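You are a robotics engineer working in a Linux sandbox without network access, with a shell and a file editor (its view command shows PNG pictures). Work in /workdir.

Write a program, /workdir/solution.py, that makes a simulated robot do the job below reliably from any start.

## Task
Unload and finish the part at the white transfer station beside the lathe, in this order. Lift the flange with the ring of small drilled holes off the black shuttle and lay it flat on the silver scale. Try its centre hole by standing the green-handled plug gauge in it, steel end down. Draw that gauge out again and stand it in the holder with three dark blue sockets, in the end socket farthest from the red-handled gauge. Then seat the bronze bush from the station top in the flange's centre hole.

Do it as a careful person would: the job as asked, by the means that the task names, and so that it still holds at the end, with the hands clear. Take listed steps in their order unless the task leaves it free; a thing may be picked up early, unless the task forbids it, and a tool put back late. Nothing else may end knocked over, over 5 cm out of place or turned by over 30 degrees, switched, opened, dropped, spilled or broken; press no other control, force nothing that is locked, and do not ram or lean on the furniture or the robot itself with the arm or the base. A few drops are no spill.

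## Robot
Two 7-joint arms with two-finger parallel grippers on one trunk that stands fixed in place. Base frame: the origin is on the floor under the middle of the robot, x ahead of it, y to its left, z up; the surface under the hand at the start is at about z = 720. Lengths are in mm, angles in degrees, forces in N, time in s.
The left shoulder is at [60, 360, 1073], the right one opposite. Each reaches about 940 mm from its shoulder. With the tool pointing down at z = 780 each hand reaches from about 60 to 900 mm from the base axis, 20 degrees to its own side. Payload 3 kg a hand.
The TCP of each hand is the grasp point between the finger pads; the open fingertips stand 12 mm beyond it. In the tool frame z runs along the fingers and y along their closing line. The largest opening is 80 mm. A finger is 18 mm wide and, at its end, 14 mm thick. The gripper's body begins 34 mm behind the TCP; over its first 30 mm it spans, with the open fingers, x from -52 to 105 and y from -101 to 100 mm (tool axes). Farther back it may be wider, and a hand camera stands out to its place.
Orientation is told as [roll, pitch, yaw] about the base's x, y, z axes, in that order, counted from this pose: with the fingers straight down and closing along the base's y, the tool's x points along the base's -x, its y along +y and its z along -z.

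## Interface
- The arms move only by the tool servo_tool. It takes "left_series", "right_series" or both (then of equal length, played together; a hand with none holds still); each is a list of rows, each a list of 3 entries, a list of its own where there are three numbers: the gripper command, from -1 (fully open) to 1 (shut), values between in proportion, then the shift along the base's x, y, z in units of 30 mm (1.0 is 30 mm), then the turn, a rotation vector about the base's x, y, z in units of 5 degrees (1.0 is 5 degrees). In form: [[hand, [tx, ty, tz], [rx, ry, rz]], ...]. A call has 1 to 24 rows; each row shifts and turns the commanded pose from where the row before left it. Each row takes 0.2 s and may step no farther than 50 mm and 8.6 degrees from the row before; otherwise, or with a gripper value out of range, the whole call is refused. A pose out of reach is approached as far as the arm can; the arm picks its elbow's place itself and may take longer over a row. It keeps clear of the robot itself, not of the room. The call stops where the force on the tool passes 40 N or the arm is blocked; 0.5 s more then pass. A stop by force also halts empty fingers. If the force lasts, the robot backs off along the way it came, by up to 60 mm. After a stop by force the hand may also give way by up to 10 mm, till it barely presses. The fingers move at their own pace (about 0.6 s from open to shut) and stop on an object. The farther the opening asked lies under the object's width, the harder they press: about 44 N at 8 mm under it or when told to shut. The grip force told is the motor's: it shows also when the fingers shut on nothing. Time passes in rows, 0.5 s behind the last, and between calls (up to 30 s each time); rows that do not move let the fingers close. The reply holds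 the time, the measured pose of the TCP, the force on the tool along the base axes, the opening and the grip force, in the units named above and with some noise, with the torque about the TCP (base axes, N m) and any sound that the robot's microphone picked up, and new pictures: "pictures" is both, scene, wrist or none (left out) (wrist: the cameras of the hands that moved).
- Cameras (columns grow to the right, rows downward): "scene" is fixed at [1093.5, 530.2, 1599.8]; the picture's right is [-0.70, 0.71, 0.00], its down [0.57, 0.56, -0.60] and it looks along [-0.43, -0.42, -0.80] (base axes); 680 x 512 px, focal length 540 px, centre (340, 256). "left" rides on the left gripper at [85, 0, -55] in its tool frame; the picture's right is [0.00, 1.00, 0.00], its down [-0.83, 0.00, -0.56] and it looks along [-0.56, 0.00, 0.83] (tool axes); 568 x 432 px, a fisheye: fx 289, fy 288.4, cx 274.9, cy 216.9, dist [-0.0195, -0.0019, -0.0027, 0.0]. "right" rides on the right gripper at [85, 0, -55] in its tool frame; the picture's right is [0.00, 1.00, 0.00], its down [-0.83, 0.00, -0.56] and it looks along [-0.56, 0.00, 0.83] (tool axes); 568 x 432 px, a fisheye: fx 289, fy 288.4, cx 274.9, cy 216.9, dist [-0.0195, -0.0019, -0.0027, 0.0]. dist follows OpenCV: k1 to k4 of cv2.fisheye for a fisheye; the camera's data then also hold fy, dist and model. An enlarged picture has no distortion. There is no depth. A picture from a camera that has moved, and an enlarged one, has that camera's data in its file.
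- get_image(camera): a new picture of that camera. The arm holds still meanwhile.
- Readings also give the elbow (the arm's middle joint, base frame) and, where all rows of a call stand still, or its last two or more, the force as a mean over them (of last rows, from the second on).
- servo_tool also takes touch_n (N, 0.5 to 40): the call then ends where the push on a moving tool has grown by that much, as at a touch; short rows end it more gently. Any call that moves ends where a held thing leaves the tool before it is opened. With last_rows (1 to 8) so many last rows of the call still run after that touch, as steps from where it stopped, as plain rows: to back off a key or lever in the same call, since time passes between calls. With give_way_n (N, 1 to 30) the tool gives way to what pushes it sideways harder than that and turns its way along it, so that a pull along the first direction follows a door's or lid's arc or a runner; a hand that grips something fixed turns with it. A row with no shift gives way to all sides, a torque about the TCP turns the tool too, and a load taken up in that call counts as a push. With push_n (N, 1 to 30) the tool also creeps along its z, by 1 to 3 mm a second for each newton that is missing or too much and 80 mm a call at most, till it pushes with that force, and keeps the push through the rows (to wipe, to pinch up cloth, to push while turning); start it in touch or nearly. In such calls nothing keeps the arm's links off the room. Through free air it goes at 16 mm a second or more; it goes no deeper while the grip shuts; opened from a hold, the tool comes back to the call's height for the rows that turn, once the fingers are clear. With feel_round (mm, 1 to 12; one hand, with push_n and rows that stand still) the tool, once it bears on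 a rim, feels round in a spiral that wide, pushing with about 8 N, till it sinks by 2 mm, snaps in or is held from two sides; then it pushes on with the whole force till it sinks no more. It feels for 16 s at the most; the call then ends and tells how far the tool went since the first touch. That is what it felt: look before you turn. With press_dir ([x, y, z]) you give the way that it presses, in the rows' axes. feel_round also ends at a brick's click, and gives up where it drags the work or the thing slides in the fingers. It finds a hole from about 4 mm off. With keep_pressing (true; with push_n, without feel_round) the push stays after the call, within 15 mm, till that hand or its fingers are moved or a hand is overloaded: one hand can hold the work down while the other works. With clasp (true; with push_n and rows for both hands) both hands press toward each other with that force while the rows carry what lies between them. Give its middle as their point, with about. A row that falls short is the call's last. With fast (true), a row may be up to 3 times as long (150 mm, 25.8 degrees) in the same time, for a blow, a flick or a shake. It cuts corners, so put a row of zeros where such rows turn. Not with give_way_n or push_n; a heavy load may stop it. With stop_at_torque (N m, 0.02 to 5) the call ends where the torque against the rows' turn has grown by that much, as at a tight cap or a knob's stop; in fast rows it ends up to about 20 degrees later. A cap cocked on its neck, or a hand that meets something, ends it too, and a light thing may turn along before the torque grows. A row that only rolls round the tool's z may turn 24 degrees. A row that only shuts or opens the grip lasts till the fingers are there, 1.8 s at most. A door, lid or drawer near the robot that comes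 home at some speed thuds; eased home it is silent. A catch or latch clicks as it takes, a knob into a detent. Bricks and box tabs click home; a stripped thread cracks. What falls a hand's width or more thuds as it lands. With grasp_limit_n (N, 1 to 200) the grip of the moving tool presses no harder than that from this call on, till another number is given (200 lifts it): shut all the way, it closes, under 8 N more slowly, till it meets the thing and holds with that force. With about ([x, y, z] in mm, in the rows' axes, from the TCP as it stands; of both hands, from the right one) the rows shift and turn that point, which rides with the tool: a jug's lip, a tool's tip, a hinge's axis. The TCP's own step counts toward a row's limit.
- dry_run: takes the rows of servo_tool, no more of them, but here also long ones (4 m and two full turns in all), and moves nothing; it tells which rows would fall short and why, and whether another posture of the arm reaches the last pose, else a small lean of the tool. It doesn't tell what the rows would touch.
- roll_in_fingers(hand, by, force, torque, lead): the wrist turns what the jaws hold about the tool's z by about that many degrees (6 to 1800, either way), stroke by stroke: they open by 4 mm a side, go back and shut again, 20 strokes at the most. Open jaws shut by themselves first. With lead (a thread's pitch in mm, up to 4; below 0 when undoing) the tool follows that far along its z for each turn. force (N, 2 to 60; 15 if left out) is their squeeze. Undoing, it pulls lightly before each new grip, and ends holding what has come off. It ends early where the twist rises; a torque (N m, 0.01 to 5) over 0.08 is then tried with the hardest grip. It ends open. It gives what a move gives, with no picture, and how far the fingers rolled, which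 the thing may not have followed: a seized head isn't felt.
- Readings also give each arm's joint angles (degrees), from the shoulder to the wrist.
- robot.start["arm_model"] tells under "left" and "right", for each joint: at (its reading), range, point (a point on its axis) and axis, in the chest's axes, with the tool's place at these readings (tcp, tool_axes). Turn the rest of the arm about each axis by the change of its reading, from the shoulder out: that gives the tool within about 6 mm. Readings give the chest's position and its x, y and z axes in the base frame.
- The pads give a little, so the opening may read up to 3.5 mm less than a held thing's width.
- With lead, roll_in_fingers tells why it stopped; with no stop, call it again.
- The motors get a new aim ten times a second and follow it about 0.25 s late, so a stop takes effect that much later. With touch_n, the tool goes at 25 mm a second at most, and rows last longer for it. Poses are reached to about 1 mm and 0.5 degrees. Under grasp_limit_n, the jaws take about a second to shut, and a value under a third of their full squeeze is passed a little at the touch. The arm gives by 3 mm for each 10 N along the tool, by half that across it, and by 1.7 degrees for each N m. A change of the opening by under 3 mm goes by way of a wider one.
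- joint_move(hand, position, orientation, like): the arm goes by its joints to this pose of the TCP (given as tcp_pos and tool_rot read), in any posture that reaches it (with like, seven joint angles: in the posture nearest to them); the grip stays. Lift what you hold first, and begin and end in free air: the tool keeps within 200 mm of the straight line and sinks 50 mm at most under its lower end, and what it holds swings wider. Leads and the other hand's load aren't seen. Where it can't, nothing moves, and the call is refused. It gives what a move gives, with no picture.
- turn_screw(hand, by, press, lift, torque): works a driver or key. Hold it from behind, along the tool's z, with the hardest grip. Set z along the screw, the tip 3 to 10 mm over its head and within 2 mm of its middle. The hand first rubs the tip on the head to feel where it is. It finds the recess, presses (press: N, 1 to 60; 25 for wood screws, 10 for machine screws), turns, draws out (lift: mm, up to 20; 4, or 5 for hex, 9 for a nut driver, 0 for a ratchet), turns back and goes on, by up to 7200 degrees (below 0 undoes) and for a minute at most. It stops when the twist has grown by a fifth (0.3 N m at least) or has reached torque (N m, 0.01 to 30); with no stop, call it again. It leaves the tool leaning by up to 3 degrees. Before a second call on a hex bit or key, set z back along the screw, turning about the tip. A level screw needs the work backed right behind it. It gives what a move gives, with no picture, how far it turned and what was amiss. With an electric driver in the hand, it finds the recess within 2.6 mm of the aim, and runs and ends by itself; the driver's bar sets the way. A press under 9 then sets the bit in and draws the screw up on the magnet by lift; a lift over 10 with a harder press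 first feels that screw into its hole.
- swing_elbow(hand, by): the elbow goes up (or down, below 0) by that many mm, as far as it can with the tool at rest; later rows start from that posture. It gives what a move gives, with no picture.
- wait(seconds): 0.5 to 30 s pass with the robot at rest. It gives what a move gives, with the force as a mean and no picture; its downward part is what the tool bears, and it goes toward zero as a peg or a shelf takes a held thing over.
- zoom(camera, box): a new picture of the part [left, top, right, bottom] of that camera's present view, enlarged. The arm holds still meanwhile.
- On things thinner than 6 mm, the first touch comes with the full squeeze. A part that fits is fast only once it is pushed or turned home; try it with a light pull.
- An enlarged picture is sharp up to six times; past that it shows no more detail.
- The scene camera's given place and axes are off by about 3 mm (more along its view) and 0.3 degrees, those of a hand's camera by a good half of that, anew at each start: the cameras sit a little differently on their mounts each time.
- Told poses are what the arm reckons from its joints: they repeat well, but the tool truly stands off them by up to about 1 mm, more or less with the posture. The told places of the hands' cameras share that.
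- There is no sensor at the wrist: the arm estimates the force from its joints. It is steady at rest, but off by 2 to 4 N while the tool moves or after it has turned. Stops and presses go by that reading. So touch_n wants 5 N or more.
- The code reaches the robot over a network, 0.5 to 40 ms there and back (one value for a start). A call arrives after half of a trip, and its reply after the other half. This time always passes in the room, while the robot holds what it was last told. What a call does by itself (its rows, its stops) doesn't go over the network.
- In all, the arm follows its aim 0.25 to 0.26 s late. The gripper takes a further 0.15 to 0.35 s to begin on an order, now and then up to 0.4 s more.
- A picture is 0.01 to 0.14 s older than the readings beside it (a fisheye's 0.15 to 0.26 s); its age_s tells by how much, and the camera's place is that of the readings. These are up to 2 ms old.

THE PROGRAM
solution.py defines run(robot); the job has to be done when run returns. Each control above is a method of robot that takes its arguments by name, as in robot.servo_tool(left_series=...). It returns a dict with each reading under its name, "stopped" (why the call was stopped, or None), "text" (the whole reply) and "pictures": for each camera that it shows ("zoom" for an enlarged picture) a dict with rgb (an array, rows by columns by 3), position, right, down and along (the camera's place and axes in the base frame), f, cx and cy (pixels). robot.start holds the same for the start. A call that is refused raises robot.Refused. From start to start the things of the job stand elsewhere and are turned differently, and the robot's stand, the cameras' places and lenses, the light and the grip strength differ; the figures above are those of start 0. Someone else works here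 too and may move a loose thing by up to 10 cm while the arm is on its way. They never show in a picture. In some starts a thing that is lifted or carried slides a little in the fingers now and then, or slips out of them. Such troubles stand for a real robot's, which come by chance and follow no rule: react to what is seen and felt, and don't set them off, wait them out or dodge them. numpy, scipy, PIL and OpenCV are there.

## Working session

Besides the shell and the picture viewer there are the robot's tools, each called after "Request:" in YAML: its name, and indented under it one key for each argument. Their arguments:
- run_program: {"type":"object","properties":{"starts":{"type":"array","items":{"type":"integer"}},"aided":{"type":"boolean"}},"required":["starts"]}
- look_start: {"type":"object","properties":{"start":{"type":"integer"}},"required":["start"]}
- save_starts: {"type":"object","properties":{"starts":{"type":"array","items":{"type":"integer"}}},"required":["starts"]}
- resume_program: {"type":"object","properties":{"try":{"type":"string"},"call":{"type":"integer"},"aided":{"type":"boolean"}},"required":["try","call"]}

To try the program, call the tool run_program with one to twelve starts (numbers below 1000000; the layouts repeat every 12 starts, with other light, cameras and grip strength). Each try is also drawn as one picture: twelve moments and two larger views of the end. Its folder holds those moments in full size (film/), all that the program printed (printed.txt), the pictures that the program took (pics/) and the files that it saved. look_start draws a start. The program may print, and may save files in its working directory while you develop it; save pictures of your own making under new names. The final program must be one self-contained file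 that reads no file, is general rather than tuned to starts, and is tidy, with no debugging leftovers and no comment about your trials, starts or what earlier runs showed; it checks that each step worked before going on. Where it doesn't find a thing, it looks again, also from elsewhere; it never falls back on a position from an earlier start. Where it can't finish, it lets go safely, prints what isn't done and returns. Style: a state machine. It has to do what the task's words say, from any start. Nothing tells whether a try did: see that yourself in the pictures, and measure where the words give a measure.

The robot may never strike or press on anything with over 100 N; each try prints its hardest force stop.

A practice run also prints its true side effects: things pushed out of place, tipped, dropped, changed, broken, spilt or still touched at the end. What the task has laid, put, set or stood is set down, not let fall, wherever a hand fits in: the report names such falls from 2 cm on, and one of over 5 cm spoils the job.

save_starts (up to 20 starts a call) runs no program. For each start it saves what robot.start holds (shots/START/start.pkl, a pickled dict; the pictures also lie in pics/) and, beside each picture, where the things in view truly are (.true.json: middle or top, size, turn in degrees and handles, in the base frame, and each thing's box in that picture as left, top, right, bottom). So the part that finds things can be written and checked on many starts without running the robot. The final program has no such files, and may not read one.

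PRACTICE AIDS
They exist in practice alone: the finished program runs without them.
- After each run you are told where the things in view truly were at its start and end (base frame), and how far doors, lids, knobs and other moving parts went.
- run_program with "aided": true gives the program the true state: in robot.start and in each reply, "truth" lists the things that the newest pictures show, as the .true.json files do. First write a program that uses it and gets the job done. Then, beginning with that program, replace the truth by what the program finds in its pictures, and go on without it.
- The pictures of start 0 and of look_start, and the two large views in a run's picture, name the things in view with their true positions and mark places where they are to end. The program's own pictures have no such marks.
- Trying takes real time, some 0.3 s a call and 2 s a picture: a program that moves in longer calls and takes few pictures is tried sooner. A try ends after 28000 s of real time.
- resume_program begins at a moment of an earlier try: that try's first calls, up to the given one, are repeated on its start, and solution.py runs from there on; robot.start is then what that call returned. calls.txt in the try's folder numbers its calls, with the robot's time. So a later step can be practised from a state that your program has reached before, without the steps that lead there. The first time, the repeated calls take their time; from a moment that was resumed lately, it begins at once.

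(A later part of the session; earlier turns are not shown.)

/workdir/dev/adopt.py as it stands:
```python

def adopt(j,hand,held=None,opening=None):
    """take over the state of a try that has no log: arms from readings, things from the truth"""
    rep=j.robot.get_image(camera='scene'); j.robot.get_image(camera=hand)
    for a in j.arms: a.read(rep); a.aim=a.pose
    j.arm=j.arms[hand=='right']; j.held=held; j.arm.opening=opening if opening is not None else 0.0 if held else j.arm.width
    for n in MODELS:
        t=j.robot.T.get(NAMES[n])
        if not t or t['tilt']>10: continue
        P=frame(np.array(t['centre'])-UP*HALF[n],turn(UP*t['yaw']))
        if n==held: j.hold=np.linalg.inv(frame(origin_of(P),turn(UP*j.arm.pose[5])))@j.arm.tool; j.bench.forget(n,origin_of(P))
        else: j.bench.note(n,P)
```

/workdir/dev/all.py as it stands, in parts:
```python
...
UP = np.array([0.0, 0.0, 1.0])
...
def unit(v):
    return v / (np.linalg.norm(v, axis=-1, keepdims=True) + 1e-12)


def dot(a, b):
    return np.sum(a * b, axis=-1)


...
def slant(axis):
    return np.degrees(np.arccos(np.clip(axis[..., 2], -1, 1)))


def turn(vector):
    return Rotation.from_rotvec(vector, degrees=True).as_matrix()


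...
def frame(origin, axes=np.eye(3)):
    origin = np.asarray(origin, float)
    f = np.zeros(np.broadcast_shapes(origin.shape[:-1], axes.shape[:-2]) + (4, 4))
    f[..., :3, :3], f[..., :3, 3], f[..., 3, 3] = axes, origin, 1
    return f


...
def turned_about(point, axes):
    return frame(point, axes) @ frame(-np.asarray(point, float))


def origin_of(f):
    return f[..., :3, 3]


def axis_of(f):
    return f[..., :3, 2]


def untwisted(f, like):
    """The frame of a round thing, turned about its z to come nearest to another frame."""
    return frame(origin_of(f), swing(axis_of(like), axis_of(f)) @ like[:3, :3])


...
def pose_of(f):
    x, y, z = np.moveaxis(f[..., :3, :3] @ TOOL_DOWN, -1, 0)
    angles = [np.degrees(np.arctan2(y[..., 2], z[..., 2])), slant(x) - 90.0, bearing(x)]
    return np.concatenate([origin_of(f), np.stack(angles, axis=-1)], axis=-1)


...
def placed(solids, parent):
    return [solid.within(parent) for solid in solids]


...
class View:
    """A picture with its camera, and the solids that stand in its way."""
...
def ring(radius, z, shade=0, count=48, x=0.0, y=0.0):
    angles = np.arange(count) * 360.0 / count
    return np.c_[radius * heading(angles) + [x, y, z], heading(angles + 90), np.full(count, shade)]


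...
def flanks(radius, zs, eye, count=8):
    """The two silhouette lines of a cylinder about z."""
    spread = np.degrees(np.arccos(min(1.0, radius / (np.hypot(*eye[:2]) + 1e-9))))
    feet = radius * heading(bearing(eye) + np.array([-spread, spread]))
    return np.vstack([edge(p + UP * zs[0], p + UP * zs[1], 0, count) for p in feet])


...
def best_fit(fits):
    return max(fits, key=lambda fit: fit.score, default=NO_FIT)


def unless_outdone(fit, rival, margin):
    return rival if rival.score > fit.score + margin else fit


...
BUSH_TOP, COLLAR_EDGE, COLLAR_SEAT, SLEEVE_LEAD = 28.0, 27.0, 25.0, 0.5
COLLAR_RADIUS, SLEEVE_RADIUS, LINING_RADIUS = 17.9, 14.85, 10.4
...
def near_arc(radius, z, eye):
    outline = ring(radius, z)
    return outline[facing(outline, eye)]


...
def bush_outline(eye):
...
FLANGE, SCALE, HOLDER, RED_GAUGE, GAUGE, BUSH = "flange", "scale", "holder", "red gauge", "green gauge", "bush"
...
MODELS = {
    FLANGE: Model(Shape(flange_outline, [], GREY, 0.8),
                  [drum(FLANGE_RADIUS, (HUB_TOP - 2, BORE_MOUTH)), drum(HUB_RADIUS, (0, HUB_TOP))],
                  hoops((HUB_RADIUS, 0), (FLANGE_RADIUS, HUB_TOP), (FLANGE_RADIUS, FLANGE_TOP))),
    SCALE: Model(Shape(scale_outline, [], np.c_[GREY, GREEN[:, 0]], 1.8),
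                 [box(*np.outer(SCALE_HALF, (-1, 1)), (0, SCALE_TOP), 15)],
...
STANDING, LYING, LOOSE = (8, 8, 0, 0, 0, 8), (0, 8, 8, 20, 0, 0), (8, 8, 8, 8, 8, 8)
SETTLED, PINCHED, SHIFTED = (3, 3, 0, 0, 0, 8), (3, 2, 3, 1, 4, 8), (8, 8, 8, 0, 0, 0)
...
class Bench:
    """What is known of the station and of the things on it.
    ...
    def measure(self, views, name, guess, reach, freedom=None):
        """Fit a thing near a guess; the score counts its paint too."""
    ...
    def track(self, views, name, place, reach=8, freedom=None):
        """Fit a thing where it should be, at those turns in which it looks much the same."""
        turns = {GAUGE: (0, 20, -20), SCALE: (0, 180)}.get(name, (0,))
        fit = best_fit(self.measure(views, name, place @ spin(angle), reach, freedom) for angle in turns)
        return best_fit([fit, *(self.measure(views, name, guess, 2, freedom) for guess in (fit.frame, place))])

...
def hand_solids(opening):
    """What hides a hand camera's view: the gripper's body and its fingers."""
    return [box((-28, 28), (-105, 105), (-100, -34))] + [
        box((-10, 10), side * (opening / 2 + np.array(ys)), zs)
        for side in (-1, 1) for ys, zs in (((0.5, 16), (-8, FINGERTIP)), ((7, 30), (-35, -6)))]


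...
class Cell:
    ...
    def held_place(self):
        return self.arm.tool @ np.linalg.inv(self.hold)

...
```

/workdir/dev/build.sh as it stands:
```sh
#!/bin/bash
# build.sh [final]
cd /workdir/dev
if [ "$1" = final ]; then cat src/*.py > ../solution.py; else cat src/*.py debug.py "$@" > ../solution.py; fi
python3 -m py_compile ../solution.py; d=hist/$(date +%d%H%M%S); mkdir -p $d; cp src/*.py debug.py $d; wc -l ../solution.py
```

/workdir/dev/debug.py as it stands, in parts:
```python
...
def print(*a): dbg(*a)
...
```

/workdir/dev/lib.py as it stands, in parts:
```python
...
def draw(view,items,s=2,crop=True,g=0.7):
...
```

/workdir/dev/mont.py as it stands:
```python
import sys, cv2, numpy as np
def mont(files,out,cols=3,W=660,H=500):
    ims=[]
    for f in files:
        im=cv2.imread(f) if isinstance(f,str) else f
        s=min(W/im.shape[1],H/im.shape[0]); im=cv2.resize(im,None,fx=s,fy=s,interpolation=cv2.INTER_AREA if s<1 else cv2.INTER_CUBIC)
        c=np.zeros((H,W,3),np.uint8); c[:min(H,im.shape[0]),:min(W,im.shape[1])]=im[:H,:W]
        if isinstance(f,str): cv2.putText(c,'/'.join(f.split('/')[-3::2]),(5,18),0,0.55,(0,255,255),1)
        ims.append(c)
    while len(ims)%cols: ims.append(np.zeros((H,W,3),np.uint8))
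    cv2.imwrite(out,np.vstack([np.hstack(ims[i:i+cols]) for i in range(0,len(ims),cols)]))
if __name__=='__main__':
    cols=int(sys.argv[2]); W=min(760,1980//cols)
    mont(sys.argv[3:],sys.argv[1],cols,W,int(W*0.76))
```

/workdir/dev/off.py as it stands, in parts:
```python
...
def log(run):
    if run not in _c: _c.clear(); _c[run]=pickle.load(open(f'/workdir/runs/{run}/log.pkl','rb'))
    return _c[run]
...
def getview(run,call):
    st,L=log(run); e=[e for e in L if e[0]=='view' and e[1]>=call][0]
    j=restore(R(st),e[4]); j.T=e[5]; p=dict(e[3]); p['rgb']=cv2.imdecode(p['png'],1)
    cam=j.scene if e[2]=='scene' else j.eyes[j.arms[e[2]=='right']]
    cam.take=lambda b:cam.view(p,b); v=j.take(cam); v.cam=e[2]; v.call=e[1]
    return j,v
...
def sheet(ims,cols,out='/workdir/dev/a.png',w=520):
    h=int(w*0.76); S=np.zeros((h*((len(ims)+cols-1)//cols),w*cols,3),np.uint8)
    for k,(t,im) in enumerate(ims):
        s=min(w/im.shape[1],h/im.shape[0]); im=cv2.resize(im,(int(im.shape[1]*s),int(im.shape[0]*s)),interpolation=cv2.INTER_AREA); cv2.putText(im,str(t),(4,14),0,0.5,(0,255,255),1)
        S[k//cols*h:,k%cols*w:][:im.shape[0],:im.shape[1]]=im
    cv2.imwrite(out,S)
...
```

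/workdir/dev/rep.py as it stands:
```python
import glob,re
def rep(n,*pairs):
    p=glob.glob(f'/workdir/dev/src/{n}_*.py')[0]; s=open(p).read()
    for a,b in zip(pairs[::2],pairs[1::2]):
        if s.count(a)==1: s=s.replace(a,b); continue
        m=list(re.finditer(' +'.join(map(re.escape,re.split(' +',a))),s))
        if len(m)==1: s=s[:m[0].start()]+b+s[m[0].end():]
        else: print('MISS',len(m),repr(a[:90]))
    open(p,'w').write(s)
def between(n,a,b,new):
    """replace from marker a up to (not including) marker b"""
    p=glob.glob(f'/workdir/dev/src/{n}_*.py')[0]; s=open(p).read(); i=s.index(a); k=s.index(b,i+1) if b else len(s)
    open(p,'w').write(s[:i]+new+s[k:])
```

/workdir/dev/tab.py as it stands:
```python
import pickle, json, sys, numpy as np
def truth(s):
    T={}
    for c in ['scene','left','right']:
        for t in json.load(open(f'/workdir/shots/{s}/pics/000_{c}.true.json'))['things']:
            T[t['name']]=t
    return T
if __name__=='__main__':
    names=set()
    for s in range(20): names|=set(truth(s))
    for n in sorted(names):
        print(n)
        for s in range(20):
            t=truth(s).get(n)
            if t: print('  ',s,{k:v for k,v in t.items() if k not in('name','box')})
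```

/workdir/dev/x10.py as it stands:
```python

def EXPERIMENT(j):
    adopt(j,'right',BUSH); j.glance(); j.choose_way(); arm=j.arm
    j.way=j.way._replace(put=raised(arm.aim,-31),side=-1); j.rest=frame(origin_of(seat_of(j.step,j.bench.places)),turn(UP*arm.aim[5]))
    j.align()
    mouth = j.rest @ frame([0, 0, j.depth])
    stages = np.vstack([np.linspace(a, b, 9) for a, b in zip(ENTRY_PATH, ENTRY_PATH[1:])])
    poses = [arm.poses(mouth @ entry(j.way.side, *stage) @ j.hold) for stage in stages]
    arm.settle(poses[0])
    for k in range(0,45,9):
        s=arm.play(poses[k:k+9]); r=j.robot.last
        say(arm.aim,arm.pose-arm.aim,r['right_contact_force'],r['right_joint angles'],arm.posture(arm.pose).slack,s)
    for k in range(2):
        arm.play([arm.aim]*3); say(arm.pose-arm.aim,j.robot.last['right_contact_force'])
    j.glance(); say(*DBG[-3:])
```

Request:
resume_program:
  try: "047_start101"
  call: 247
  aided: true

```text
start 101: the program ran to its end; ended at 332 s after 2 calls; force stops 0; side effects: bush is still touched; picture: runs/049_start101/film.png
truly, at the start (base frame, mm): drilled flange middle [790.0, -301.0, 798.0], turned -90.0 degrees; parts scale middle [790.0, -547.0, 729.0], turned -121.0 degrees; green plug gauge middle [375.0, -416.0, 777.0], turned -3.0 degrees; drilled flange bore top [790.0, -305.0, 783.0], turned -34.0 degrees; left gauge socket top [310.0, -375.0, 728.0], turned -90.0 degrees; bronze bush middle [303.0, -649.0, 734.0], turned 18.0 degrees; red plug gauge middle [310.0, -492.0, 785.0], turned -90.0 degrees; gauge holder middle [310.0, -433.0, 736.0], turned -90.0 degrees; parts scale tare button middle [688.0, -549.0, 739.0], slid to -0.0 (shut 0.0, open 2.0)
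truly, at the end (base frame, mm): drilled flange middle [787.0, -551.0, 754.0], turned -92.0 degrees; parts scale middle [790.0, -547.0, 729.0], turned -121.0 degrees; green plug gauge middle [310.0, -375.0, 785.0], turned 59.0 degrees; drilled flange bore top [787.0, -551.0, 738.0], turned -37.0 degrees; left gauge socket top [310.0, -375.0, 728.0], turned -90.0 degrees; bronze bush middle [787.0, -552.0, 783.0], turned -39.0 degrees; parts scale tare button middle [688.0, -549.0, 739.0], slid to -0.0 (shut 0.0, open 2.0); shuttle middle [790.0, -300.0, 757.0], slid to 0.0 (shut 0.0, open 340.0)
truly, parts that move: parts scale tare button slides from 0 (shut) to 2 (open) mm: -0 at the start, -0 to -0 on the way, -0 at the end; shuttle slides from 0 (shut) to 340 (open) mm: 0 at the start, 0 to 0 on the way, 0 at the end; shuttle valve turns from -40 (shut) to 40 (open) degrees: -40 at the start, -40 to -40 on the way, -40 at the end; station air cock turns from 0 (shut) to 90 (open) degrees: 90 at the start, 90 to 90 on the way, 90 at the end
Traceback (most recent call last):
  File "solution.py", line 2208, in run
    if EXPERIMENT: EXPERIMENT(JOB)
                   ~~~~~~~~~~^^^^^
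  File "solution.py", line 2230, in EXPERIMENT
    adopt(j,'right',BUSH); j.glance(); j.choose_way(); arm=j.arm
    ~~~~~^^^^^^^^^^^^^^^^
  File "solution.py", line 2220, in adopt
    for a in j.arms: a.read(rep); a.aim=a.pose
                     ~~~~~~^^^^^
  File "solution.py", line 1120, in read
    self.tool = frame_of([*reply[f"{self.name}_tcp_pos"], *reply[f"{self.name}_tool_rot"]])
                           ~~~~~^^^^^^^^^^^^^^^^^^^^^^^^
KeyError: 'left_tcp_pos'

cpu 1 {} []
```

```bash
cd /workdir/dev; sed -i "s/rep=j.robot.get_image(camera='scene'); /rep=j.robot.wait(seconds=0.5); j.robot.get_image(camera='scene'); /" adopt.py; bash build.sh resume.py adopt.py x10.py
```

```text
2242 ../solution.py
```

Request:
resume_program:
  try: "047_start101"
  call: 247
  aided: true

```text
start 101: the program ran to its end; ended at 356 s after 24 calls; force stops 0; side effects: bush is still touched; picture: runs/050_start101/film.png
truly, at the start (base frame, mm): drilled flange middle [790.0, -301.0, 798.0], turned -90.0 degrees; parts scale middle [790.0, -547.0, 729.0], turned -121.0 degrees; green plug gauge middle [375.0, -416.0, 777.0], turned -3.0 degrees; drilled flange bore top [790.0, -305.0, 783.0], turned -34.0 degrees; left gauge socket top [310.0, -375.0, 728.0], turned -90.0 degrees; bronze bush middle [303.0, -649.0, 734.0], turned 18.0 degrees; red plug gauge middle [310.0, -492.0, 785.0], turned -90.0 degrees; gauge holder middle [310.0, -433.0, 736.0], turned -90.0 degrees; parts scale tare button middle [688.0, -549.0, 739.0], slid to -0.0 (shut 0.0, open 2.0)
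truly, at the end (base frame, mm): drilled flange middle [790.0, -555.0, 754.0], turned -92.0 degrees; parts scale middle [790.0, -547.0, 729.0], turned -121.0 degrees; green plug gauge middle [310.0, -375.0, 785.0], turned 59.0 degrees; drilled flange bore top [790.0, -555.0, 738.0], turned -37.0 degrees; left gauge socket top [310.0, -375.0, 728.0], turned -90.0 degrees; bronze bush middle [790.0, -555.0, 773.0], turned -39.0 degrees; parts scale tare button middle [688.0, -549.0, 739.0], slid to -0.0 (shut 0.0, open 2.0); shuttle middle [790.0, -300.0, 757.0], slid to 0.0 (shut 0.0, open 340.0)
truly, parts that move: parts scale tare button slides from 0 (shut) to 2 (open) mm: -0 at the start, -0 to -0 on the way, -0 at the end; shuttle slides from 0 (shut) to 340 (open) mm: 0 at the start, 0 to 0 on the way, 0 at the end
[ 789.3 -554.   791.4   17.4  -16.1   35.1] [ 0.7 -0.2  0.   0.1  0.1  0. ] [-0.8, -0.2, -0.3] [-20.3, 64.0, 0.9, 59.2, 24.4, 64.8, -69.5] 28.212430213378184 None
[ 794.1 -559.8  790.4   17.4  -16.1   35.1] [ 0.1  0.6 -0.3  0.2  0.1 -0.1] [-1.4, -0.1, 0.4] [-20.6, 66.1, 0.9, 55.5, 24.1, 66.5, -69.0] 22.395451000190974 None
[ 793.  -558.5  788.1   11.2  -16.5   36.8] [ 0.5  0.5  1.5  0.  -0.  -0.1] [-0.9, -0.6, 3.1] [-19.0, 60.9, 0.1, 65.8, 24.0, 56.0, -71.3] 41.30501620706855 None
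[ 790.4 -555.3  785.8   -0.3  -16.8   40.1] [0.8 1.1 2.1 0.2 0.1 0. ] [0.5, 1.0, 4.4] [-15.8, 55.1, -1.0, 78.9, 23.6, 38.9, -74.0] 28.72015244290315 None
[ 789.8 -554.7  785.8   -0.3  -16.8   40.1] [1.4 0.5 2.  0.1 0.1 0. ] [1.8, -1.7, 3.8] [-15.8, 55.0, -1.0, 79.0, 23.6, 38.8, -74.0] 28.558939625029602 None
[1.4 0.5 1.9 0.1 0.1 0. ] [1.8, -1.9, 3.7]
[1.4 0.5 1.8 0.1 0.2 0. ] [1.7, -2.0, 3.6]
[1.4 0.5 1.9 0.1 0.1 0. ] [1.8, -1.9, 3.7] [1.4 0.5 1.8 0.1 0.2 0. ] [1.7, -2.0, 3.6]     hold #232 [  0.3  -0.5  27.9  -0.5 -18.1   0.3] bush [ 790.3 -554.2  773.7] tilt 1.6 err [0.3 0.8 0.7] true tilt 5 [0.69, 0.82]
cpu 2 {} []
```

```bash
cd /workdir/dev; cat src/20_vision.py; grep -n "def draw" -A16 lib.py
```

```text
# ---------------------------------------------------------------- pictures

def colour_cast(picture):
    """The tint of a camera and its light, taking most of the workshop to be grey."""
    colours = picture["rgb"].reshape(-1, 3).astype(float)
    colours = colours[(colours.min(axis=1) > 15) & (colours.max(axis=1) < 245)]
    return np.median(colours / colours.mean(axis=1, keepdims=True), axis=0)


class View:
    """A picture with its camera, and the solids that stand in its way."""

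    def __init__(self, picture, eye, cast=1.0, blockers=()):
        self.rgb = (picture["rgb"] / cast).astype(np.float32)
        self.eye = np.asarray(eye, float)
        self.axes = np.array([picture["right"], picture["down"], picture["along"]], float)
        self.focal = np.array([picture["f"], picture.get("fy", picture["f"])])
        self.centre = np.array([picture["cx"], picture["cy"]]) - 0.5
        fisheye = picture.get("model") == "fisheye"
        self.lens = np.r_[np.asarray(picture["dist"])[::-1], 1.0] if fisheye else None
        self.size = np.array(self.rgb.shape[1::-1])
        self.blockers = list(blockers)
        self.smooth = cv2.GaussianBlur(self.rgb, (0, 0), 0.8)
        self.hsv = cv2.cvtColor(self.smooth / 255, cv2.COLOR_RGB2HSV)

    def toward(self, point, radius, solids):
        """This view with just those blockers and solids that may hide something near a point."""
        line = np.linspace(self.eye, point, 60)
        view = copy.copy(self)
        view.blockers = [solid for solid in [*self.blockers, *solids]
                         if np.any(solid.distance(line) < np.linspace(12, radius + 12, 60))]
        return view

    def pixels(self, points):
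        local = (points - self.eye) @ self.axes.T
        across, depth = local[..., :2], local[..., 2:]
        if self.lens is None:
            return self.centre + self.focal * across / np.maximum(depth, 1.0)
        off = np.linalg.norm(across, axis=-1, keepdims=True) + 1e-9
        angle = np.minimum(np.arctan2(off, depth), 1.6)
        return self.centre + self.focal * across / off * angle * np.polyval(self.lens, angle ** 2)

    def rays(self, pixels):
        across = (pixels - self.centre) / self.focal
        off = np.linalg.norm(across, axis=-1, keepdims=True) + 1e-9
        angle = np.arctan(off)
        if self.lens is not None:
            for _ in range(8):
                angle = off / np.polyval(self.lens, angle ** 2)
        return np.concatenate([across / off * np.sin(angle), np.cos(angle)], axis=-1) @ self.axes

    def at_height(self, pixels, z):
        rays = self.rays(pixels)
        return self.eye + rays * (z - self.eye[2]) / np.minimum(rays[..., 2:], -1e-3)

    def grain(self, point):
        """Millimetres to a pixel at that point."""
        return np.linalg.norm(point - self.eye, axis=-1) / self.focal[0]

    def frames(self, points):
        pixels = self.pixels(points)
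        inside = np.all((pixels > 2) & (pixels < self.size - 3), axis=-1)
        if self.lens is not None:
            inside &= np.linalg.norm((pixels - self.centre) / self.focal, axis=-1) < 1.0
        return inside

    def sees(self, points, solids=()):
        seen = self.frames(points)
        for solid in [*self.blockers, *solids]:
            seen[seen] = ~solid.hides(self.eye, points[seen])
        return seen

    def sample(self, pixels, image=None):
        image = self.smooth if image is None else image
        return cv2.remap(image, pixels.astype(np.float32), None, cv2.INTER_LINEAR,
                         borderMode=cv2.BORDER_REPLICATE)


class Paint(namedtuple("Paint", "hue spread saturation")):
    def shows(self, hsv):
        hue, saturation, value = np.moveaxis(hsv, -1, 0)
        return ((np.abs(wrap(hue - self.hue)) < self.spread) & (saturation > self.saturation)
                & (saturation * value > 0.015)).astype(np.uint8)


# An outline is an array of edge points, each [x, y, z, tangent x, y, z, shade].  With shade 1
# the side to the left of the tangent is the brighter one, with -1 the darker, with 0 either.

def ring(radius, z, shade=0, count=48, x=0.0, y=0.0):
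    angles = np.arange(count) * 360.0 / count
    return np.c_[radius * heading(angles) + [x, y, z], heading(angles + 90), np.full(count, shade)]


def edge(a, b, shade=0, count=10):
    a, b = np.asarray(a, float), np.asarray(b, float)
    points = a + (np.arange(count)[:, None] + 0.5) / count * (b - a)
    return np.c_[points, np.tile(unit(b - a), (count, 1)), np.full(count, shade)]


def polygon(corners, shade=0, count=10):
    return np.vstack([edge(a, b, shade, count) for a, b in zip(corners, np.roll(corners, -1, 0))])


def facing(outline, eye):
    """Which points of an anticlockwise level outline have their outer wall toward the eye."""
    return dot(np.cross(outline[:, 3:6], UP), eye - outline[:, :3]) > 0


def flanks(radius, zs, eye, count=8):
    """The two silhouette lines of a cylinder about z."""
    spread = np.degrees(np.arccos(min(1.0, radius / (np.hypot(*eye[:2]) + 1e-9))))
    feet = radius * heading(bearing(eye) + np.array([-spread, spread]))
    return np.vstack([edge(p + UP * zs[0], p + UP * zs[1], 0, count) for p in feet])


Match = namedtuple("Match", "view points normals pixels misses weights")
Fit = namedtuple("Fit", "frame score")
NO_FIT = Fit(np.eye(4), 0.0)


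def best_fit(fits):
    return max(fits, key=lambda fit: fit.score, default=NO_FIT)


def unless_outdone(fit, rival, margin):
    return rival if rival.score > fit.score + margin else fit


def match_edges(view, shape, place, reach):
    """Find, within reach, the picture's edge for each visible outline point of a shape."""
    eye = (view.eye - origin_of(place)) @ place[:3, :3]
    outline = shape.outline(eye)
    points = carry_points(place, outline[:, :3])
    seen = view.sees(points, placed(shape.core, place))
    if seen.sum() < 6:
        return None
    outline, points = outline[seen], points[seen]
    pixels = view.pixels(points)
    tangents = unit(view.pixels(points + 0.1 * outline[:, 3:6] @ place[:3, :3].T) - pixels)
    normals = tangents[:, ::-1] * [1, -1]
    span = float(np.clip(reach / np.median(view.grain(points)), 2.0, 40.0))
    steps = np.arange(-np.ceil(span) - 1.5, np.ceil(span) + 1.6, 0.5)
    line = pixels[:, None] + steps[:, None] * normals[:, None]
    profile = sum(view.sample(line + k * tangents[:, None]) for k in (-1.5, 0, 1.5)) / 3
    change = (profile[:, 4:] - profile[:, :-4]) @ shape.channels
    steps = steps[2:-2]
    shade = outline[:, 6:]
    strength = np.where(shade == 0, np.linalg.norm(change, axis=-1), shade * change[..., 0])
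    before, middle, after = strength[:, :-2], strength[:, 1:-1], strength[:, 2:]
    peaks = (middle >= before) & (middle > after) & (middle > 1.5)
    merit = peaks * np.sqrt(middle.clip(0)) * np.exp(-0.7 * (steps[1:-1] / span) ** 2)
    best = np.arange(len(points)), merit.argmax(axis=1)
    bend = np.minimum(before[best] - 2 * middle[best] + after[best], -1e-6)
    misses = steps[1:-1][best[1]] + np.clip(0.25 * (before[best] - after[best]) / bend, -0.5, 0.5)
    found = pixels + misses[:, None] * normals
    ends = view.sample(found[:, None] + np.array([[-2.0], [2.0]]) * tangents[:, None]) @ shape.channels
    askew = np.linalg.norm(ends[:, 1] - ends[:, 0], axis=-1) / 2 / middle[best].clip(1e-3)
    weights = peaks[best] * np.clip(middle[best] / 5.0, 0, 1) * np.clip(2.2 - 2 * askew, 0, 1)
    return Match(view, outline[:, :3], normals, found, misses, weights)


def nudged(place, change):
    return place @ frame(change[:3], turn(change[3:]))


def fit_shape(views, shape, guess, freedom, reach):
    """Lay a shape's outline on the edges in the views.

    freedom tells how far the shape may be off the guess, along and about its own axes.
    The score is the share of the visible outline that lies on an edge.
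    """
    freedom = np.asarray(freedom, float)
    free = np.flatnonzero(freedom)
    change = np.zeros(6)

    def misses_at(trial):
        place = nudged(guess, trial)
        return np.concatenate([dot(m.view.pixels(carry_points(place, m.points)) - m.pixels, m.normals)
                               for m in matches])

    for share in (1.0, 0.7, 0.45, 0.25, 0.12, 0.0):
        matches = [match_edges(view, shape, nudged(guess, change), max(reach * share, 0.8))
                   for view in views]
        matches = [m for m in matches if m]
        if not matches:
            return Fit(guess, 0.0)
        weights = np.concatenate([m.weights for m in matches])
        misses = misses_at(change)
        slopes = np.stack([(misses_at(change + 0.01 * np.eye(6)[k]) - misses) / 0.01 for k in free], 1)
        for _ in range(4):
            spread = max(0.5, 1.2 * np.median(np.abs(misses[weights >= np.median(weights)])))
            trust = weights / (1 + (misses / spread) ** 2) ** 2 / spread ** 2
            prior = freedom[free] ** -2.0
            step = -np.linalg.solve(slopes.T @ (slopes * trust[:, None]) + np.diag(prior),
                                    slopes.T @ (trust * misses) + prior * change[free])
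            change[free] += step
            misses = misses + slopes @ step
    place = nudged(guess, change)
    slack = np.concatenate([np.full(len(m.points), max(1.1, shape.slack / m.view.grain(origin_of(place))))
                            for m in matches])
    return Fit(place, float(np.mean(weights * (np.abs(misses) < slack))))


def edge_maps(image, valid, count=24):
    """How clearly the image brightens in each of count directions, then the same for either sense."""
    slope = np.dstack([cv2.Sobel(image, -1, 1, 0), cv2.Sobel(image, -1, 0, 1)])
    strength = np.linalg.norm(slope, axis=-1)
    clarity = valid * strength / (strength + 3 * np.median(strength[valid]) + 1.0)
    agreement = unit(slope) @ heading(np.arange(count) * 360.0 / count)[:, :2].T.astype(np.float32)
    maps = cv2.dilate(clarity[..., None] * (10 * agreement - 9).clip(0), np.ones((3, 3)))
    maps = np.moveaxis(maps, -1, 0)
    return np.ascontiguousarray([maps, np.maximum(maps, np.roll(maps, count // 2, axis=0))])


def sweep(view, shape, plane, xs, ys, yaws, cell, count):
    """The likeliest places for a shape that stands level within a rectangle of a plane."""
    outline = shape.outline(UP * 1e4)
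    top = np.median(outline[:, 2])
    outline = outline[np.abs(outline[:, 2] - top) < 2 * cell]
    rim = int(np.hypot(outline[:, 0], outline[:, 1]).max() / cell) + 2
    along, across = (np.arange(low - rim * cell, high + rim * cell, cell) for low, high in (xs, ys))
    grid = np.stack(np.broadcast_arrays(along, across[:, None], top), axis=-1)
    points = carry_points(plane, grid.reshape(-1, 3))
    valid = view.frames(points).reshape(grid.shape[:2])
    if not valid.any():
        return []
    image = view.sample(view.pixels(points.reshape(grid.shape))) @ shape.channels[:, 0].astype(np.float32)
    maps = edge_maps(cv2.GaussianBlur(image, (0, 0), 0.7), valid)
    grid = grid[rim:-rim, rim:-rim] * [1, 1, 0]
    windows = np.lib.stride_tricks.sliding_window_view(maps, grid.shape[:2], axis=(2, 3))
    either = (outline[:, 6] == 0).astype(int)
    brighter = bearing(outline[:, 3:6]) + np.where(outline[:, 6] < 0, -90, 90)
    votes = []
    for yaw in yaws:
        cells = np.rint(carry_points(spin(yaw), outline[:, :3]) / cell).astype(int) + rim
        ways = np.rint((brighter + yaw) / 360 * maps.shape[1]).astype(int) % maps.shape[1]
        votes.append(sum(windows[index] for index in zip(either, ways, cells[:, 1], cells[:, 0])))
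    best, best_yaw = np.max(votes, axis=0), np.argmax(votes, axis=0)
    places = []
    while len(places) < count and best.max() > 0.15 * len(outline):
        peak = np.unravel_index(best.argmax(), best.shape)
        places.append(plane @ frame(grid[peak]) @ spin(yaws[best_yaw[peak]]))
        best[apart(grid, grid[peak]) < 5 * cell] = 0
    return places


def blobs(view, paint):
    """The pixels of each patch of this paint, the largest first."""
    mask = cv2.morphologyEx(paint.shows(view.hsv), cv2.MORPH_OPEN, np.ones((3, 3)))
    _, labels, stats, _ = cv2.connectedComponentsWithStats(mask)
    areas = stats[1:, cv2.CC_STAT_AREA]
    return [np.argwhere(labels == k + 1)[:, ::-1] for k in np.argsort(-areas)[:25] if areas[k] > 25]


10:def draw(view,items,s=2,crop=True,g=0.7):
11-    im=cv2.resize(view.rgb[:,:,::-1].clip(0,255).astype(np.uint8),None,fx=s,fy=s,interpolation=cv2.INTER_CUBIC); im=(255*(im/255.)**g).astype(np.uint8); allp=[]
12-    for shape,place in items:
13-        m=match_edges(view,shape,place,0.8)
14-        if m is None: continue
15-        px=view.pixels(carry_points(place,m.points)); allp.append(px)
16-        for p,mi,w in zip(px,m.misses,m.weights):
17-            cv2.circle(im,tuple(int(x) for x in ((p+0.5)*s-0.5)*8),8,(0,255,0) if abs(mi)<max(1.1,shape.slack/view.grain(origin_of(place))) and w>0.3 else (0,0,255),-1,cv2.LINE_AA,3)
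18-    if crop and allp:
19-        a=np.vstack(allp); lo=np.maximum(a.min(0)-15,0)*s; hi=(a.max(0)+15)*s; im=im[int(lo[1]):int(hi[1]),int(lo[0]):int(hi[0])]
20-    return np.ascontiguousarray(im)
21-
22-def calib(c,T):
23-    v=View(c,c['position'])
24-    f=max((fit_shape([v],OPEN_FINGERS,T@frame([k*0.83,y,-k*0.56]),[3,3,3,0,0,0],4) for k in(-3,0,3) for y in(-1.5,1.5)),key=lambda f:f.score)
25-    return (origin_of(T)-origin_of(f.frame))@T[:3,:3],f
26-def tool(rd,h): return frame_of(list(rd[h+'_tcp_pos'])+list(rd[h+'_tool_rot']))
```

```bash
cd /workdir/dev; cat > t75.py <<'E'
from off import *
import glob,os
D=[]
for d in sorted(glob.glob('/workdir/runs/0[34]*/log.pkl')):
    run=d.split('/')[-2]
    try: st,L=log(run)
    except Exception as e: continue
    zooms={c[1] for c in L if c[0]=='call' and c[2]=='zoom'}
    for e in L:
        if e[0]!='view' or e[1] not in zooms or e[2]=='scene': continue
        t=e[5].get('bronze bush')
        if not t or t['tilt']!=0 or e[4][0].get('held')!=BUSH: continue
        try: j,v=getview(run,e[1])
        except Exception as x: print(run,x); break
        P=untwisted(frame(np.array(t['centre'])-14*UP),j.held_place())
        h=pose_of(np.linalg.inv(P)@j.arm.tool)
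        D.append((run,e[1],e[3],v.eye,j.eyes[j.arm].cast,j.arm.width,j.arm.tool,P,h))
pickle.dump(D,open('heldbush.pkl','wb')); print(len(D), Counter((int(round(d[-1][4]/10)*10),int(d[-1][2]>23)) for d in D))
E
time python3 t75.py
```

```text
214 Counter({(20, 1): 66, (20, 0): 42, (0, 0): 19, (-10, 0): 14, (0, 1): 13, (-20, 0): 11, (30, 1): 11, (-10, 1): 10, (30, 0): 9, (-20, 1): 8, (40, 1): 7, (10, 1): 2, (-30, 1): 1, (-40, 1): 1})
real	0m7.413s
user	0m5.992s
sys	0m1.192s
```

```bash
cd /workdir/dev; cat > t76.py <<'E'
from off import *
D=pickle.load(open('heldbush.pkl','rb'))
def mk(d):
    p=dict(d[2]); p['rgb']=cv2.imdecode(p['png'],1); return View(p,d[3],d[4],placed(hand_solids(d[5]),d[6]))
key=lambda d:(int(round(d[-1][4]/10)*10),int(d[-1][2]>23))
if __name__=='__main__':
  b=Bench(); ims=[]
  for k in [(-20,1),(-20,0),(-10,1),(0,1),(20,1),(30,1)]:
    d=[d for d in D if key(d)==k][-1]; v=mk(d); f=b.track([v],BUSH,d[7],4,(3,3,3,0,0,0))
    ims.append((f'{k} {f.score:.2f}',draw(v,[(MODELS[BUSH].shape,f.frame)],2)))
  sheet(ims,3,w=560)
E
python3 t76.py
```

```text
(no output)
```

View /workdir/dev/a.png

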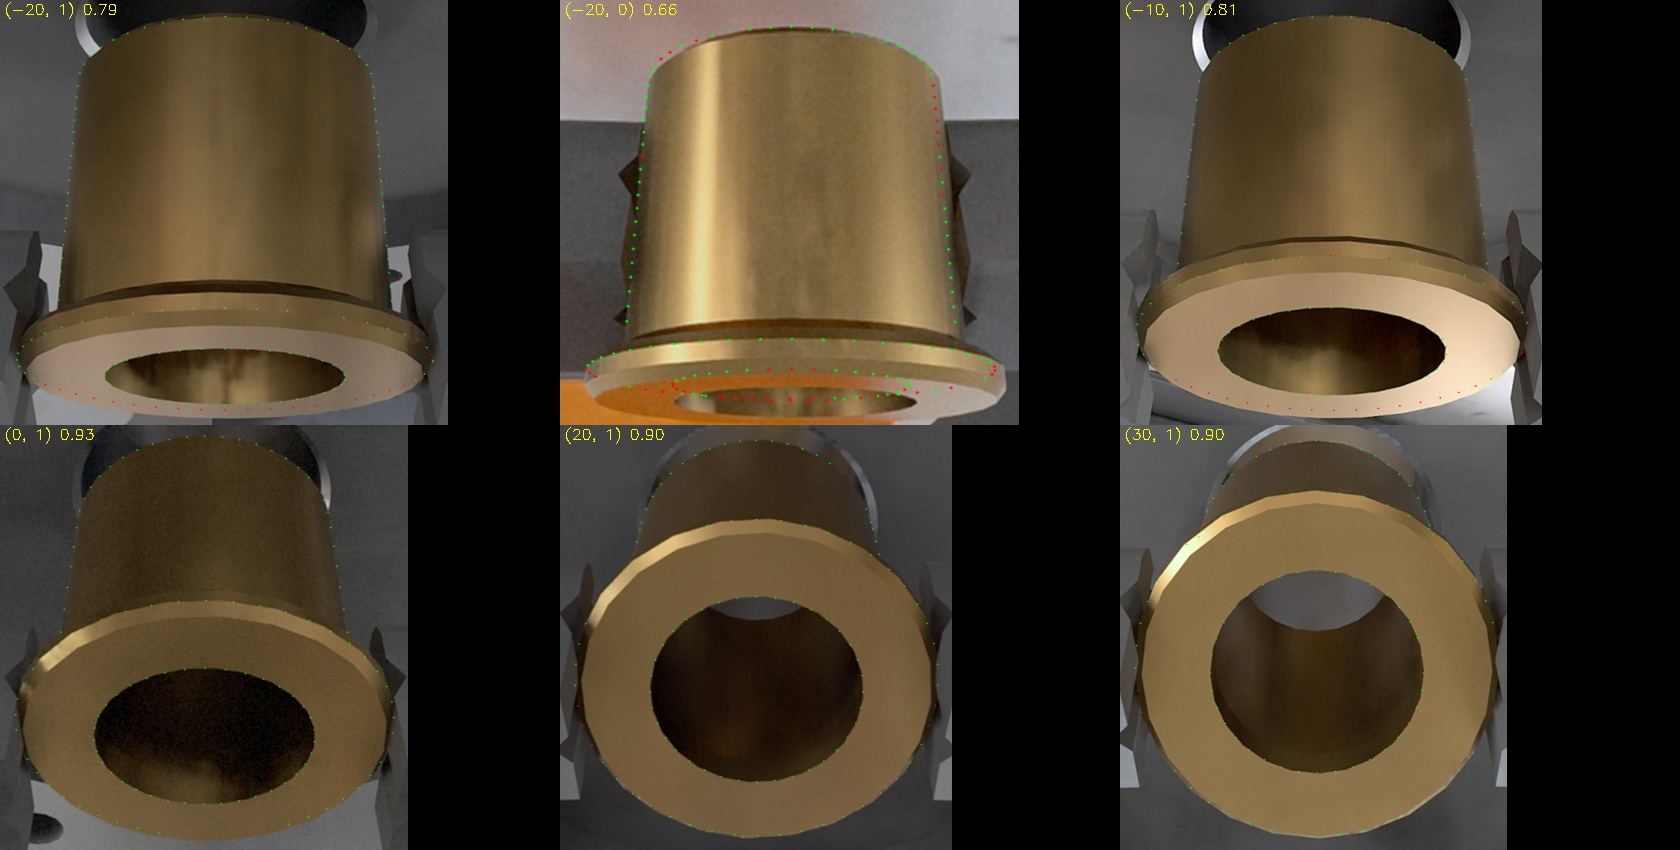

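```bash
cd /workdir/dev; cat > t77.py <<'E'
from t76 import *
import lib
def variant(k):
  def outline(eye):
    steep=abs(unit(eye-UP*BUSH_TOP)[2])>0.5
    if k==0: return bush_outline(eye)
    if eye[2] > BUSH_TOP / 2:
        rim,face=ring(COLLAR_RADIUS, COLLAR_EDGE),ring(COLLAR_RADIUS-1, BUSH_TOP)
        shows=dot(np.cross(rim[:,3:6],UP)+UP,eye-rim[:,:3])>0
        rings = [rim[shows], face[~shows] if k==1 or steep else face, ring(LINING_RADIUS, BUSH_TOP, 0, 36), near_arc(SLEEVE_RADIUS, SLEEVE_LEAD, eye)]
        if k==3 and not steep: rings.append(near_arc(COLLAR_RADIUS,COLLAR_SEAT,eye))
    else: return bush_outline(eye)
    return np.vstack([*rings, flanks(SLEEVE_RADIUS, (SLEEVE_LEAD, COLLAR_SEAT), eye, 8 if steep else 20)])
  return outline
b=Bench(); M=MODELS[BUSH]; V=[mk(d) for d in D]
for k in range(4):
    MODELS[BUSH]=M._replace(shape=M.shape._replace(outline=variant(k))); R={}; rng=np.random.default_rng(0)
    for d,v in zip(D,V):
        if len(R.get(key(d)[0],[]))>=40: continue
        for rep in range(2):
            g=frame(rng.normal(0,0.8,3))@turned_about(origin_of(d[6]),turn(rng.normal(0,4*rep)*d[6][:3,1]))@d[7]
            s=b.track([v],BUSH,g,4,SETTLED); l=b.track([v],BUSH,g,8,LOOSE); f=unless_outdone(s,l,0.05)
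            R.setdefault(key(d)[0],[]).append([s.score,l.score,slant(axis_of(l.frame)),slant(axis_of(f.frame))])
    print('variant',k)
    for p in sorted(R):
        a=np.array(R[p]); print('  pitch %d n=%d settled %.2f loose %.2f  loose tilt med %.1f p90 %.1f  chosen med %.1f p90 %.1f max %.1f'%(p,len(a),np.median(a[::2,0]),np.median(a[:,1]),*np.percentile(a[:,2],[50,90]),*np.percentile(a[:,3],[50,90,100])))
E
time python3 t77.py
```

```text
variant 0
  pitch -40 n=2 settled 0.77 loose 0.89  loose tilt med 1.5 p90 1.5  chosen med 1.5 p90 1.5 max 1.5
  pitch -30 n=2 settled 0.60 loose 0.74  loose tilt med 2.0 p90 2.9  chosen med 2.1 p90 3.1 max 3.3
  pitch -20 n=38 settled 0.64 loose 0.81  loose tilt med 1.9 p90 4.1  chosen med 1.4 p90 3.6 max 9.9
  pitch -10 n=40 settled 0.63 loose 0.78  loose tilt med 1.0 p90 3.3  chosen med 0.5 p90 3.2 max 15.1
  pitch 0 n=40 settled 0.85 loose 0.87  loose tilt med 0.3 p90 2.3  chosen med 0.3 p90 2.2 max 2.7
  pitch 10 n=4 settled 0.97 loose 0.97  loose tilt med 0.2 p90 0.3  chosen med 0.1 p90 0.2 max 0.3
  pitch 20 n=40 settled 0.95 loose 0.98  loose tilt med 0.3 p90 0.6  chosen med 0.3 p90 0.6 max 0.8
  pitch 30 n=40 settled 0.93 loose 0.96  loose tilt med 0.3 p90 0.7  chosen med 0.2 p90 0.7 max 3.6
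  pitch 40 n=14 settled 0.95 loose 0.93  loose tilt med 0.4 p90 0.5  chosen med 0.1 p90 1.1 max 2.0
variant 1
  pitch -40 n=2 settled 0.74 loose 0.89  loose tilt med 2.1 p90 2.1  chosen med 2.1 p90 2.1 max 2.1
  pitch -30 n=2 settled 0.59 loose 0.76  loose tilt med 6.4 p90 6.5  chosen med 4.9 p90 6.2 max 6.5
  pitch -20 n=38 settled 0.72 loose 0.90  loose tilt med 0.3 p90 2.8  chosen med 0.8 p90 2.8 max 9.7
  pitch -10 n=40 settled 0.71 loose 0.87  loose tilt med 0.3 p90 3.1  chosen med 0.3 p90 3.1 max 15.1
  pitch 0 n=40 settled 0.94 loose 0.97  loose tilt med 0.2 p90 0.3  chosen med 0.1 p90 0.3 max 3.0
  pitch 10 n=4 settled 0.97 loose 0.98  loose tilt med 0.2 p90 0.2  chosen med 0.1 p90 0.2 max 0.2
  pitch 20 n=40 settled 0.95 loose 0.98  loose tilt med 0.3 p90 0.6  chosen med 0.3 p90 0.6 max 0.8
  pitch 30 n=40 settled 0.93 loose 0.96  loose tilt med 0.3 p90 0.7  chosen med 0.2 p90 0.7 max 3.6
  pitch 40 n=14 settled 0.95 loose 0.93  loose tilt med 0.4 p90 0.5  chosen med 0.1 p90 1.1 max 2.0
variant 2
  pitch -40 n=2 settled 0.73 loose 0.88  loose tilt med 2.1 p90 2.1  chosen med 2.1 p90 2.1 max 2.1
  pitch -30 n=2 settled 0.57 loose 0.81  loose tilt med 1.3 p90 1.5  chosen med 1.3 p90 1.5 max 1.5
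  pitch -20 n=38 settled 0.71 loose 0.92  loose tilt med 0.3 p90 3.1  chosen med 0.5 p90 3.4 max 9.2
  pitch -10 n=40 settled 0.74 loose 0.88  loose tilt med 0.3 p90 2.8  chosen med 0.3 p90 2.6 max 6.0
  pitch 0 n=40 settled 0.95 loose 0.98  loose tilt med 0.2 p90 0.3  chosen med 0.1 p90 0.3 max 0.8
  pitch 10 n=4 settled 0.97 loose 0.98  loose tilt med 0.2 p90 0.2  chosen med 0.1 p90 0.2 max 0.2
  pitch 20 n=40 settled 0.95 loose 0.98  loose tilt med 0.3 p90 0.6  chosen med 0.3 p90 0.6 max 0.8
  pitch 30 n=40 settled 0.93 loose 0.96  loose tilt med 0.3 p90 0.7  chosen med 0.2 p90 0.7 max 3.6
  pitch 40 n=14 settled 0.95 loose 0.93  loose tilt med 0.4 p90 0.5  chosen med 0.1 p90 1.1 max 2.0
variant 3
  pitch -40 n=2 settled 0.68 loose 0.87  loose tilt med 2.1 p90 2.1  chosen med 2.1 p90 2.1 max 2.1
  pitch -30 n=2 settled 0.51 loose 0.73  loose tilt med 2.4 p90 3.2  chosen med 2.4 p90 3.1 max 3.3
  pitch -20 n=38 settled 0.69 loose 0.83  loose tilt med 0.3 p90 3.1  chosen med 0.3 p90 3.2 max 10.4
  pitch -10 n=40 settled 0.72 loose 0.84  loose tilt med 0.3 p90 1.9  chosen med 0.3 p90 1.9 max 6.0
  pitch 0 n=40 settled 0.86 loose 0.88  loose tilt med 0.2 p90 0.3  chosen med 0.1 p90 0.3 max 1.1
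  pitch 10 n=4 settled 0.97 loose 0.98  loose tilt med 0.2 p90 0.2  chosen med 0.1 p90 0.2 max 0.2
  pitch 20 n=40 settled 0.95 loose 0.98  loose tilt med 0.3 p90 0.6  chosen med 0.3 p90 0.6 max 0.8
  pitch 30 n=40 settled 0.93 loose 0.96  loose tilt med 0.3 p90 0.7  chosen med 0.2 p90 0.7 max 3.6
  pitch 40 n=14 settled 0.95 loose 0.93  loose tilt med 0.4 p90 0.5  chosen med 0.1 p90 1.1 max 2.0
real	2m22.553s
user	2m20.711s
sys	0m2.490s
```

```bash
cd /workdir/dev; cat > p1.py <<'E'
from rep import *
between(30,'def bush_outline','def scale_outline','''def bush_outline(eye):
    from_side = abs(unit(eye - UP * BUSH_TOP)[2]) < 0.5
    if eye[2] > BUSH_TOP / 2:
        rim = ring(COLLAR_RADIUS, COLLAR_EDGE)
        chamfer_shows = dot(np.cross(rim[:, 3:6], UP) + UP, eye - rim[:, :3]) > 0
        rings = [rim[chamfer_shows], ring(COLLAR_RADIUS - 1, BUSH_TOP)[from_side | ~chamfer_shows],
                 ring(LINING_RADIUS, BUSH_TOP, 0, 36), near_arc(SLEEVE_RADIUS, SLEEVE_LEAD, eye)]
    else:
        rings = [ring(COLLAR_RADIUS, COLLAR_SEAT), ring(LINING_RADIUS, 0.0, 0, 36), ring(SLEEVE_RADIUS, SLEEVE_LEAD)]
    return np.vstack([*rings, flanks(SLEEVE_RADIUS, (SLEEVE_LEAD, COLLAR_SEAT), eye, 20 if from_side else 8)])


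''')
E
python3 p1.py; head -9 lib.py; cat > t77.py <<'E'
from t76 import *
b=Bench(); R={}; rng=np.random.default_rng(0)
for d in D:
    if len(R.get(key(d)[0],[]))>=40 or key(d)[0] in(10,20): continue
    v=mk(d)
    for rep in range(2):
        g=frame(rng.normal(0,0.8,3))@turned_about(origin_of(d[6]),turn(rng.normal(0,4*rep)*d[6][:3,1]))@d[7]
        s=b.track([v],BUSH,g,4,SETTLED); l=b.track([v],BUSH,g,8,LOOSE); f=unless_outdone(s,l,0.05); out=[f.score,slant(axis_of(f.frame))]
        for it in range(2):
            if f.score<0.9:
                gs=[turned_about(origin_of(d[6]),turn(a*d[6][:3,1]))@frame(UP*z)@f.frame for a in (-6,-3,0,3,6) for z in (-1.2,0,1.2)]
                f=unless_outdone(f,best_fit(b.measure([v],BUSH,g,1,LOOSE) for g in gs),0.03)
            out+=[f.score,slant(axis_of(f.frame))]
        R.setdefault(key(d)[0],[]).append(out)
for p in sorted(R):
    a=np.array(R[p]); print('pitch %d n=%d'%(p,len(a)),*['| %.2f tilt med %.1f p90 %.1f max %.1f'%(np.median(a[:,k]),*np.percentile(a[:,k+1],[50,90,100])) for k in (0,2,4)])
E
time python3 t77.py
```

```text
import glob, pickle, json, sys, time
sys.path.insert(0,'/workdir/dev')
exec(compile(''.join(open(f).read() for f in sorted(glob.glob('/workdir/dev/src/*.py'))),'/workdir/dev/all.py','exec'))
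open('/workdir/dev/all.py','w').write(''.join(open(f).read() for f in sorted(glob.glob('/workdir/dev/src/*.py'))))
from tab import truth
from mont import mont
from geo import loadpic
np.set_printoptions(precision=2,suppress=True,linewidth=200)
def start(s): return pickle.load(open(f'/workdir/shots/{s}/start.pkl','rb'))
pitch -40 n=2 | 0.88 tilt med 2.1 p90 2.1 max 2.1 | 0.88 tilt med 2.1 p90 2.1 max 2.1 | 0.88 tilt med 2.1 p90 2.1 max 2.1
pitch -30 n=2 | 0.82 tilt med 1.1 p90 2.0 max 2.2 | 0.92 tilt med 0.5 p90 0.9 max 1.0 | 0.92 tilt med 0.5 p90 0.9 max 1.0
pitch -20 n=38 | 0.83 tilt med 2.2 p90 2.8 max 6.5 | 0.94 tilt med 0.1 p90 0.3 max 0.5 | 0.94 tilt med 0.1 p90 0.3 max 0.5
pitch -10 n=40 | 0.89 tilt med 0.3 p90 2.6 max 9.1 | 0.94 tilt med 0.2 p90 0.4 max 3.0 | 0.94 tilt med 0.2 p90 0.4 max 0.8
pitch 0 n=40 | 0.97 tilt med 0.1 p90 0.3 max 4.8 | 0.97 tilt med 0.1 p90 0.3 max 0.5 | 0.97 tilt med 0.1 p90 0.3 max 0.5
pitch 30 n=40 | 0.96 tilt med 0.2 p90 0.4 max 1.9 | 0.96 tilt med 0.2 p90 0.4 max 1.9 | 0.96 tilt med 0.2 p90 0.4 max 1.9
pitch 40 n=14 | 0.92 tilt med 0.1 p90 0.7 max 2.2 | 0.95 tilt med 0.2 p90 2.0 max 2.2 | 0.95 tilt med 0.2 p90 2.0 max 2.2
real	0m53.444s
user	0m53.434s
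sys	0m0.204s
```

```bash
cd /workdir/dev; sed -e "s/bronze bush/green plug gauge/; s/!=BUSH/!=GAUGE/; s/14\*UP/57.5*UP/; s/heldbush/heldgauge/" t75.py > t78.py; python3 t78.py; sed -e 's/BUSH/GAUGE/g; s/ or key(d)\[0\] in(10,20)//; s/^for d in D:/D=pickle.load(open("heldgauge.pkl","rb")); D=[D[k] for k in rng.permutation(len(D))]\nfor d in D:/' t77.py > t79.py; time python3 t79.py
```

```text
388 Counter({(20, 1): 354, (30, 1): 33, (0, 1): 1})
pitch 0 n=2 | 0.90 tilt med 0.9 p90 1.5 max 1.7 | 0.93 tilt med 0.5 p90 1.0 max 1.1 | 0.93 tilt med 0.5 p90 1.0 max 1.1
pitch 20 n=40 | 0.86 tilt med 0.2 p90 5.6 max 7.9 | 0.90 tilt med 0.2 p90 0.5 max 1.5 | 0.90 tilt med 0.2 p90 0.5 max 1.5
pitch 30 n=40 | 0.89 tilt med 0.2 p90 1.9 max 9.1 | 0.92 tilt med 0.2 p90 0.7 max 9.1 | 0.92 tilt med 0.2 p90 0.7 max 9.1
real	0m56.171s
user	0m56.184s
sys	0m0.188s
```

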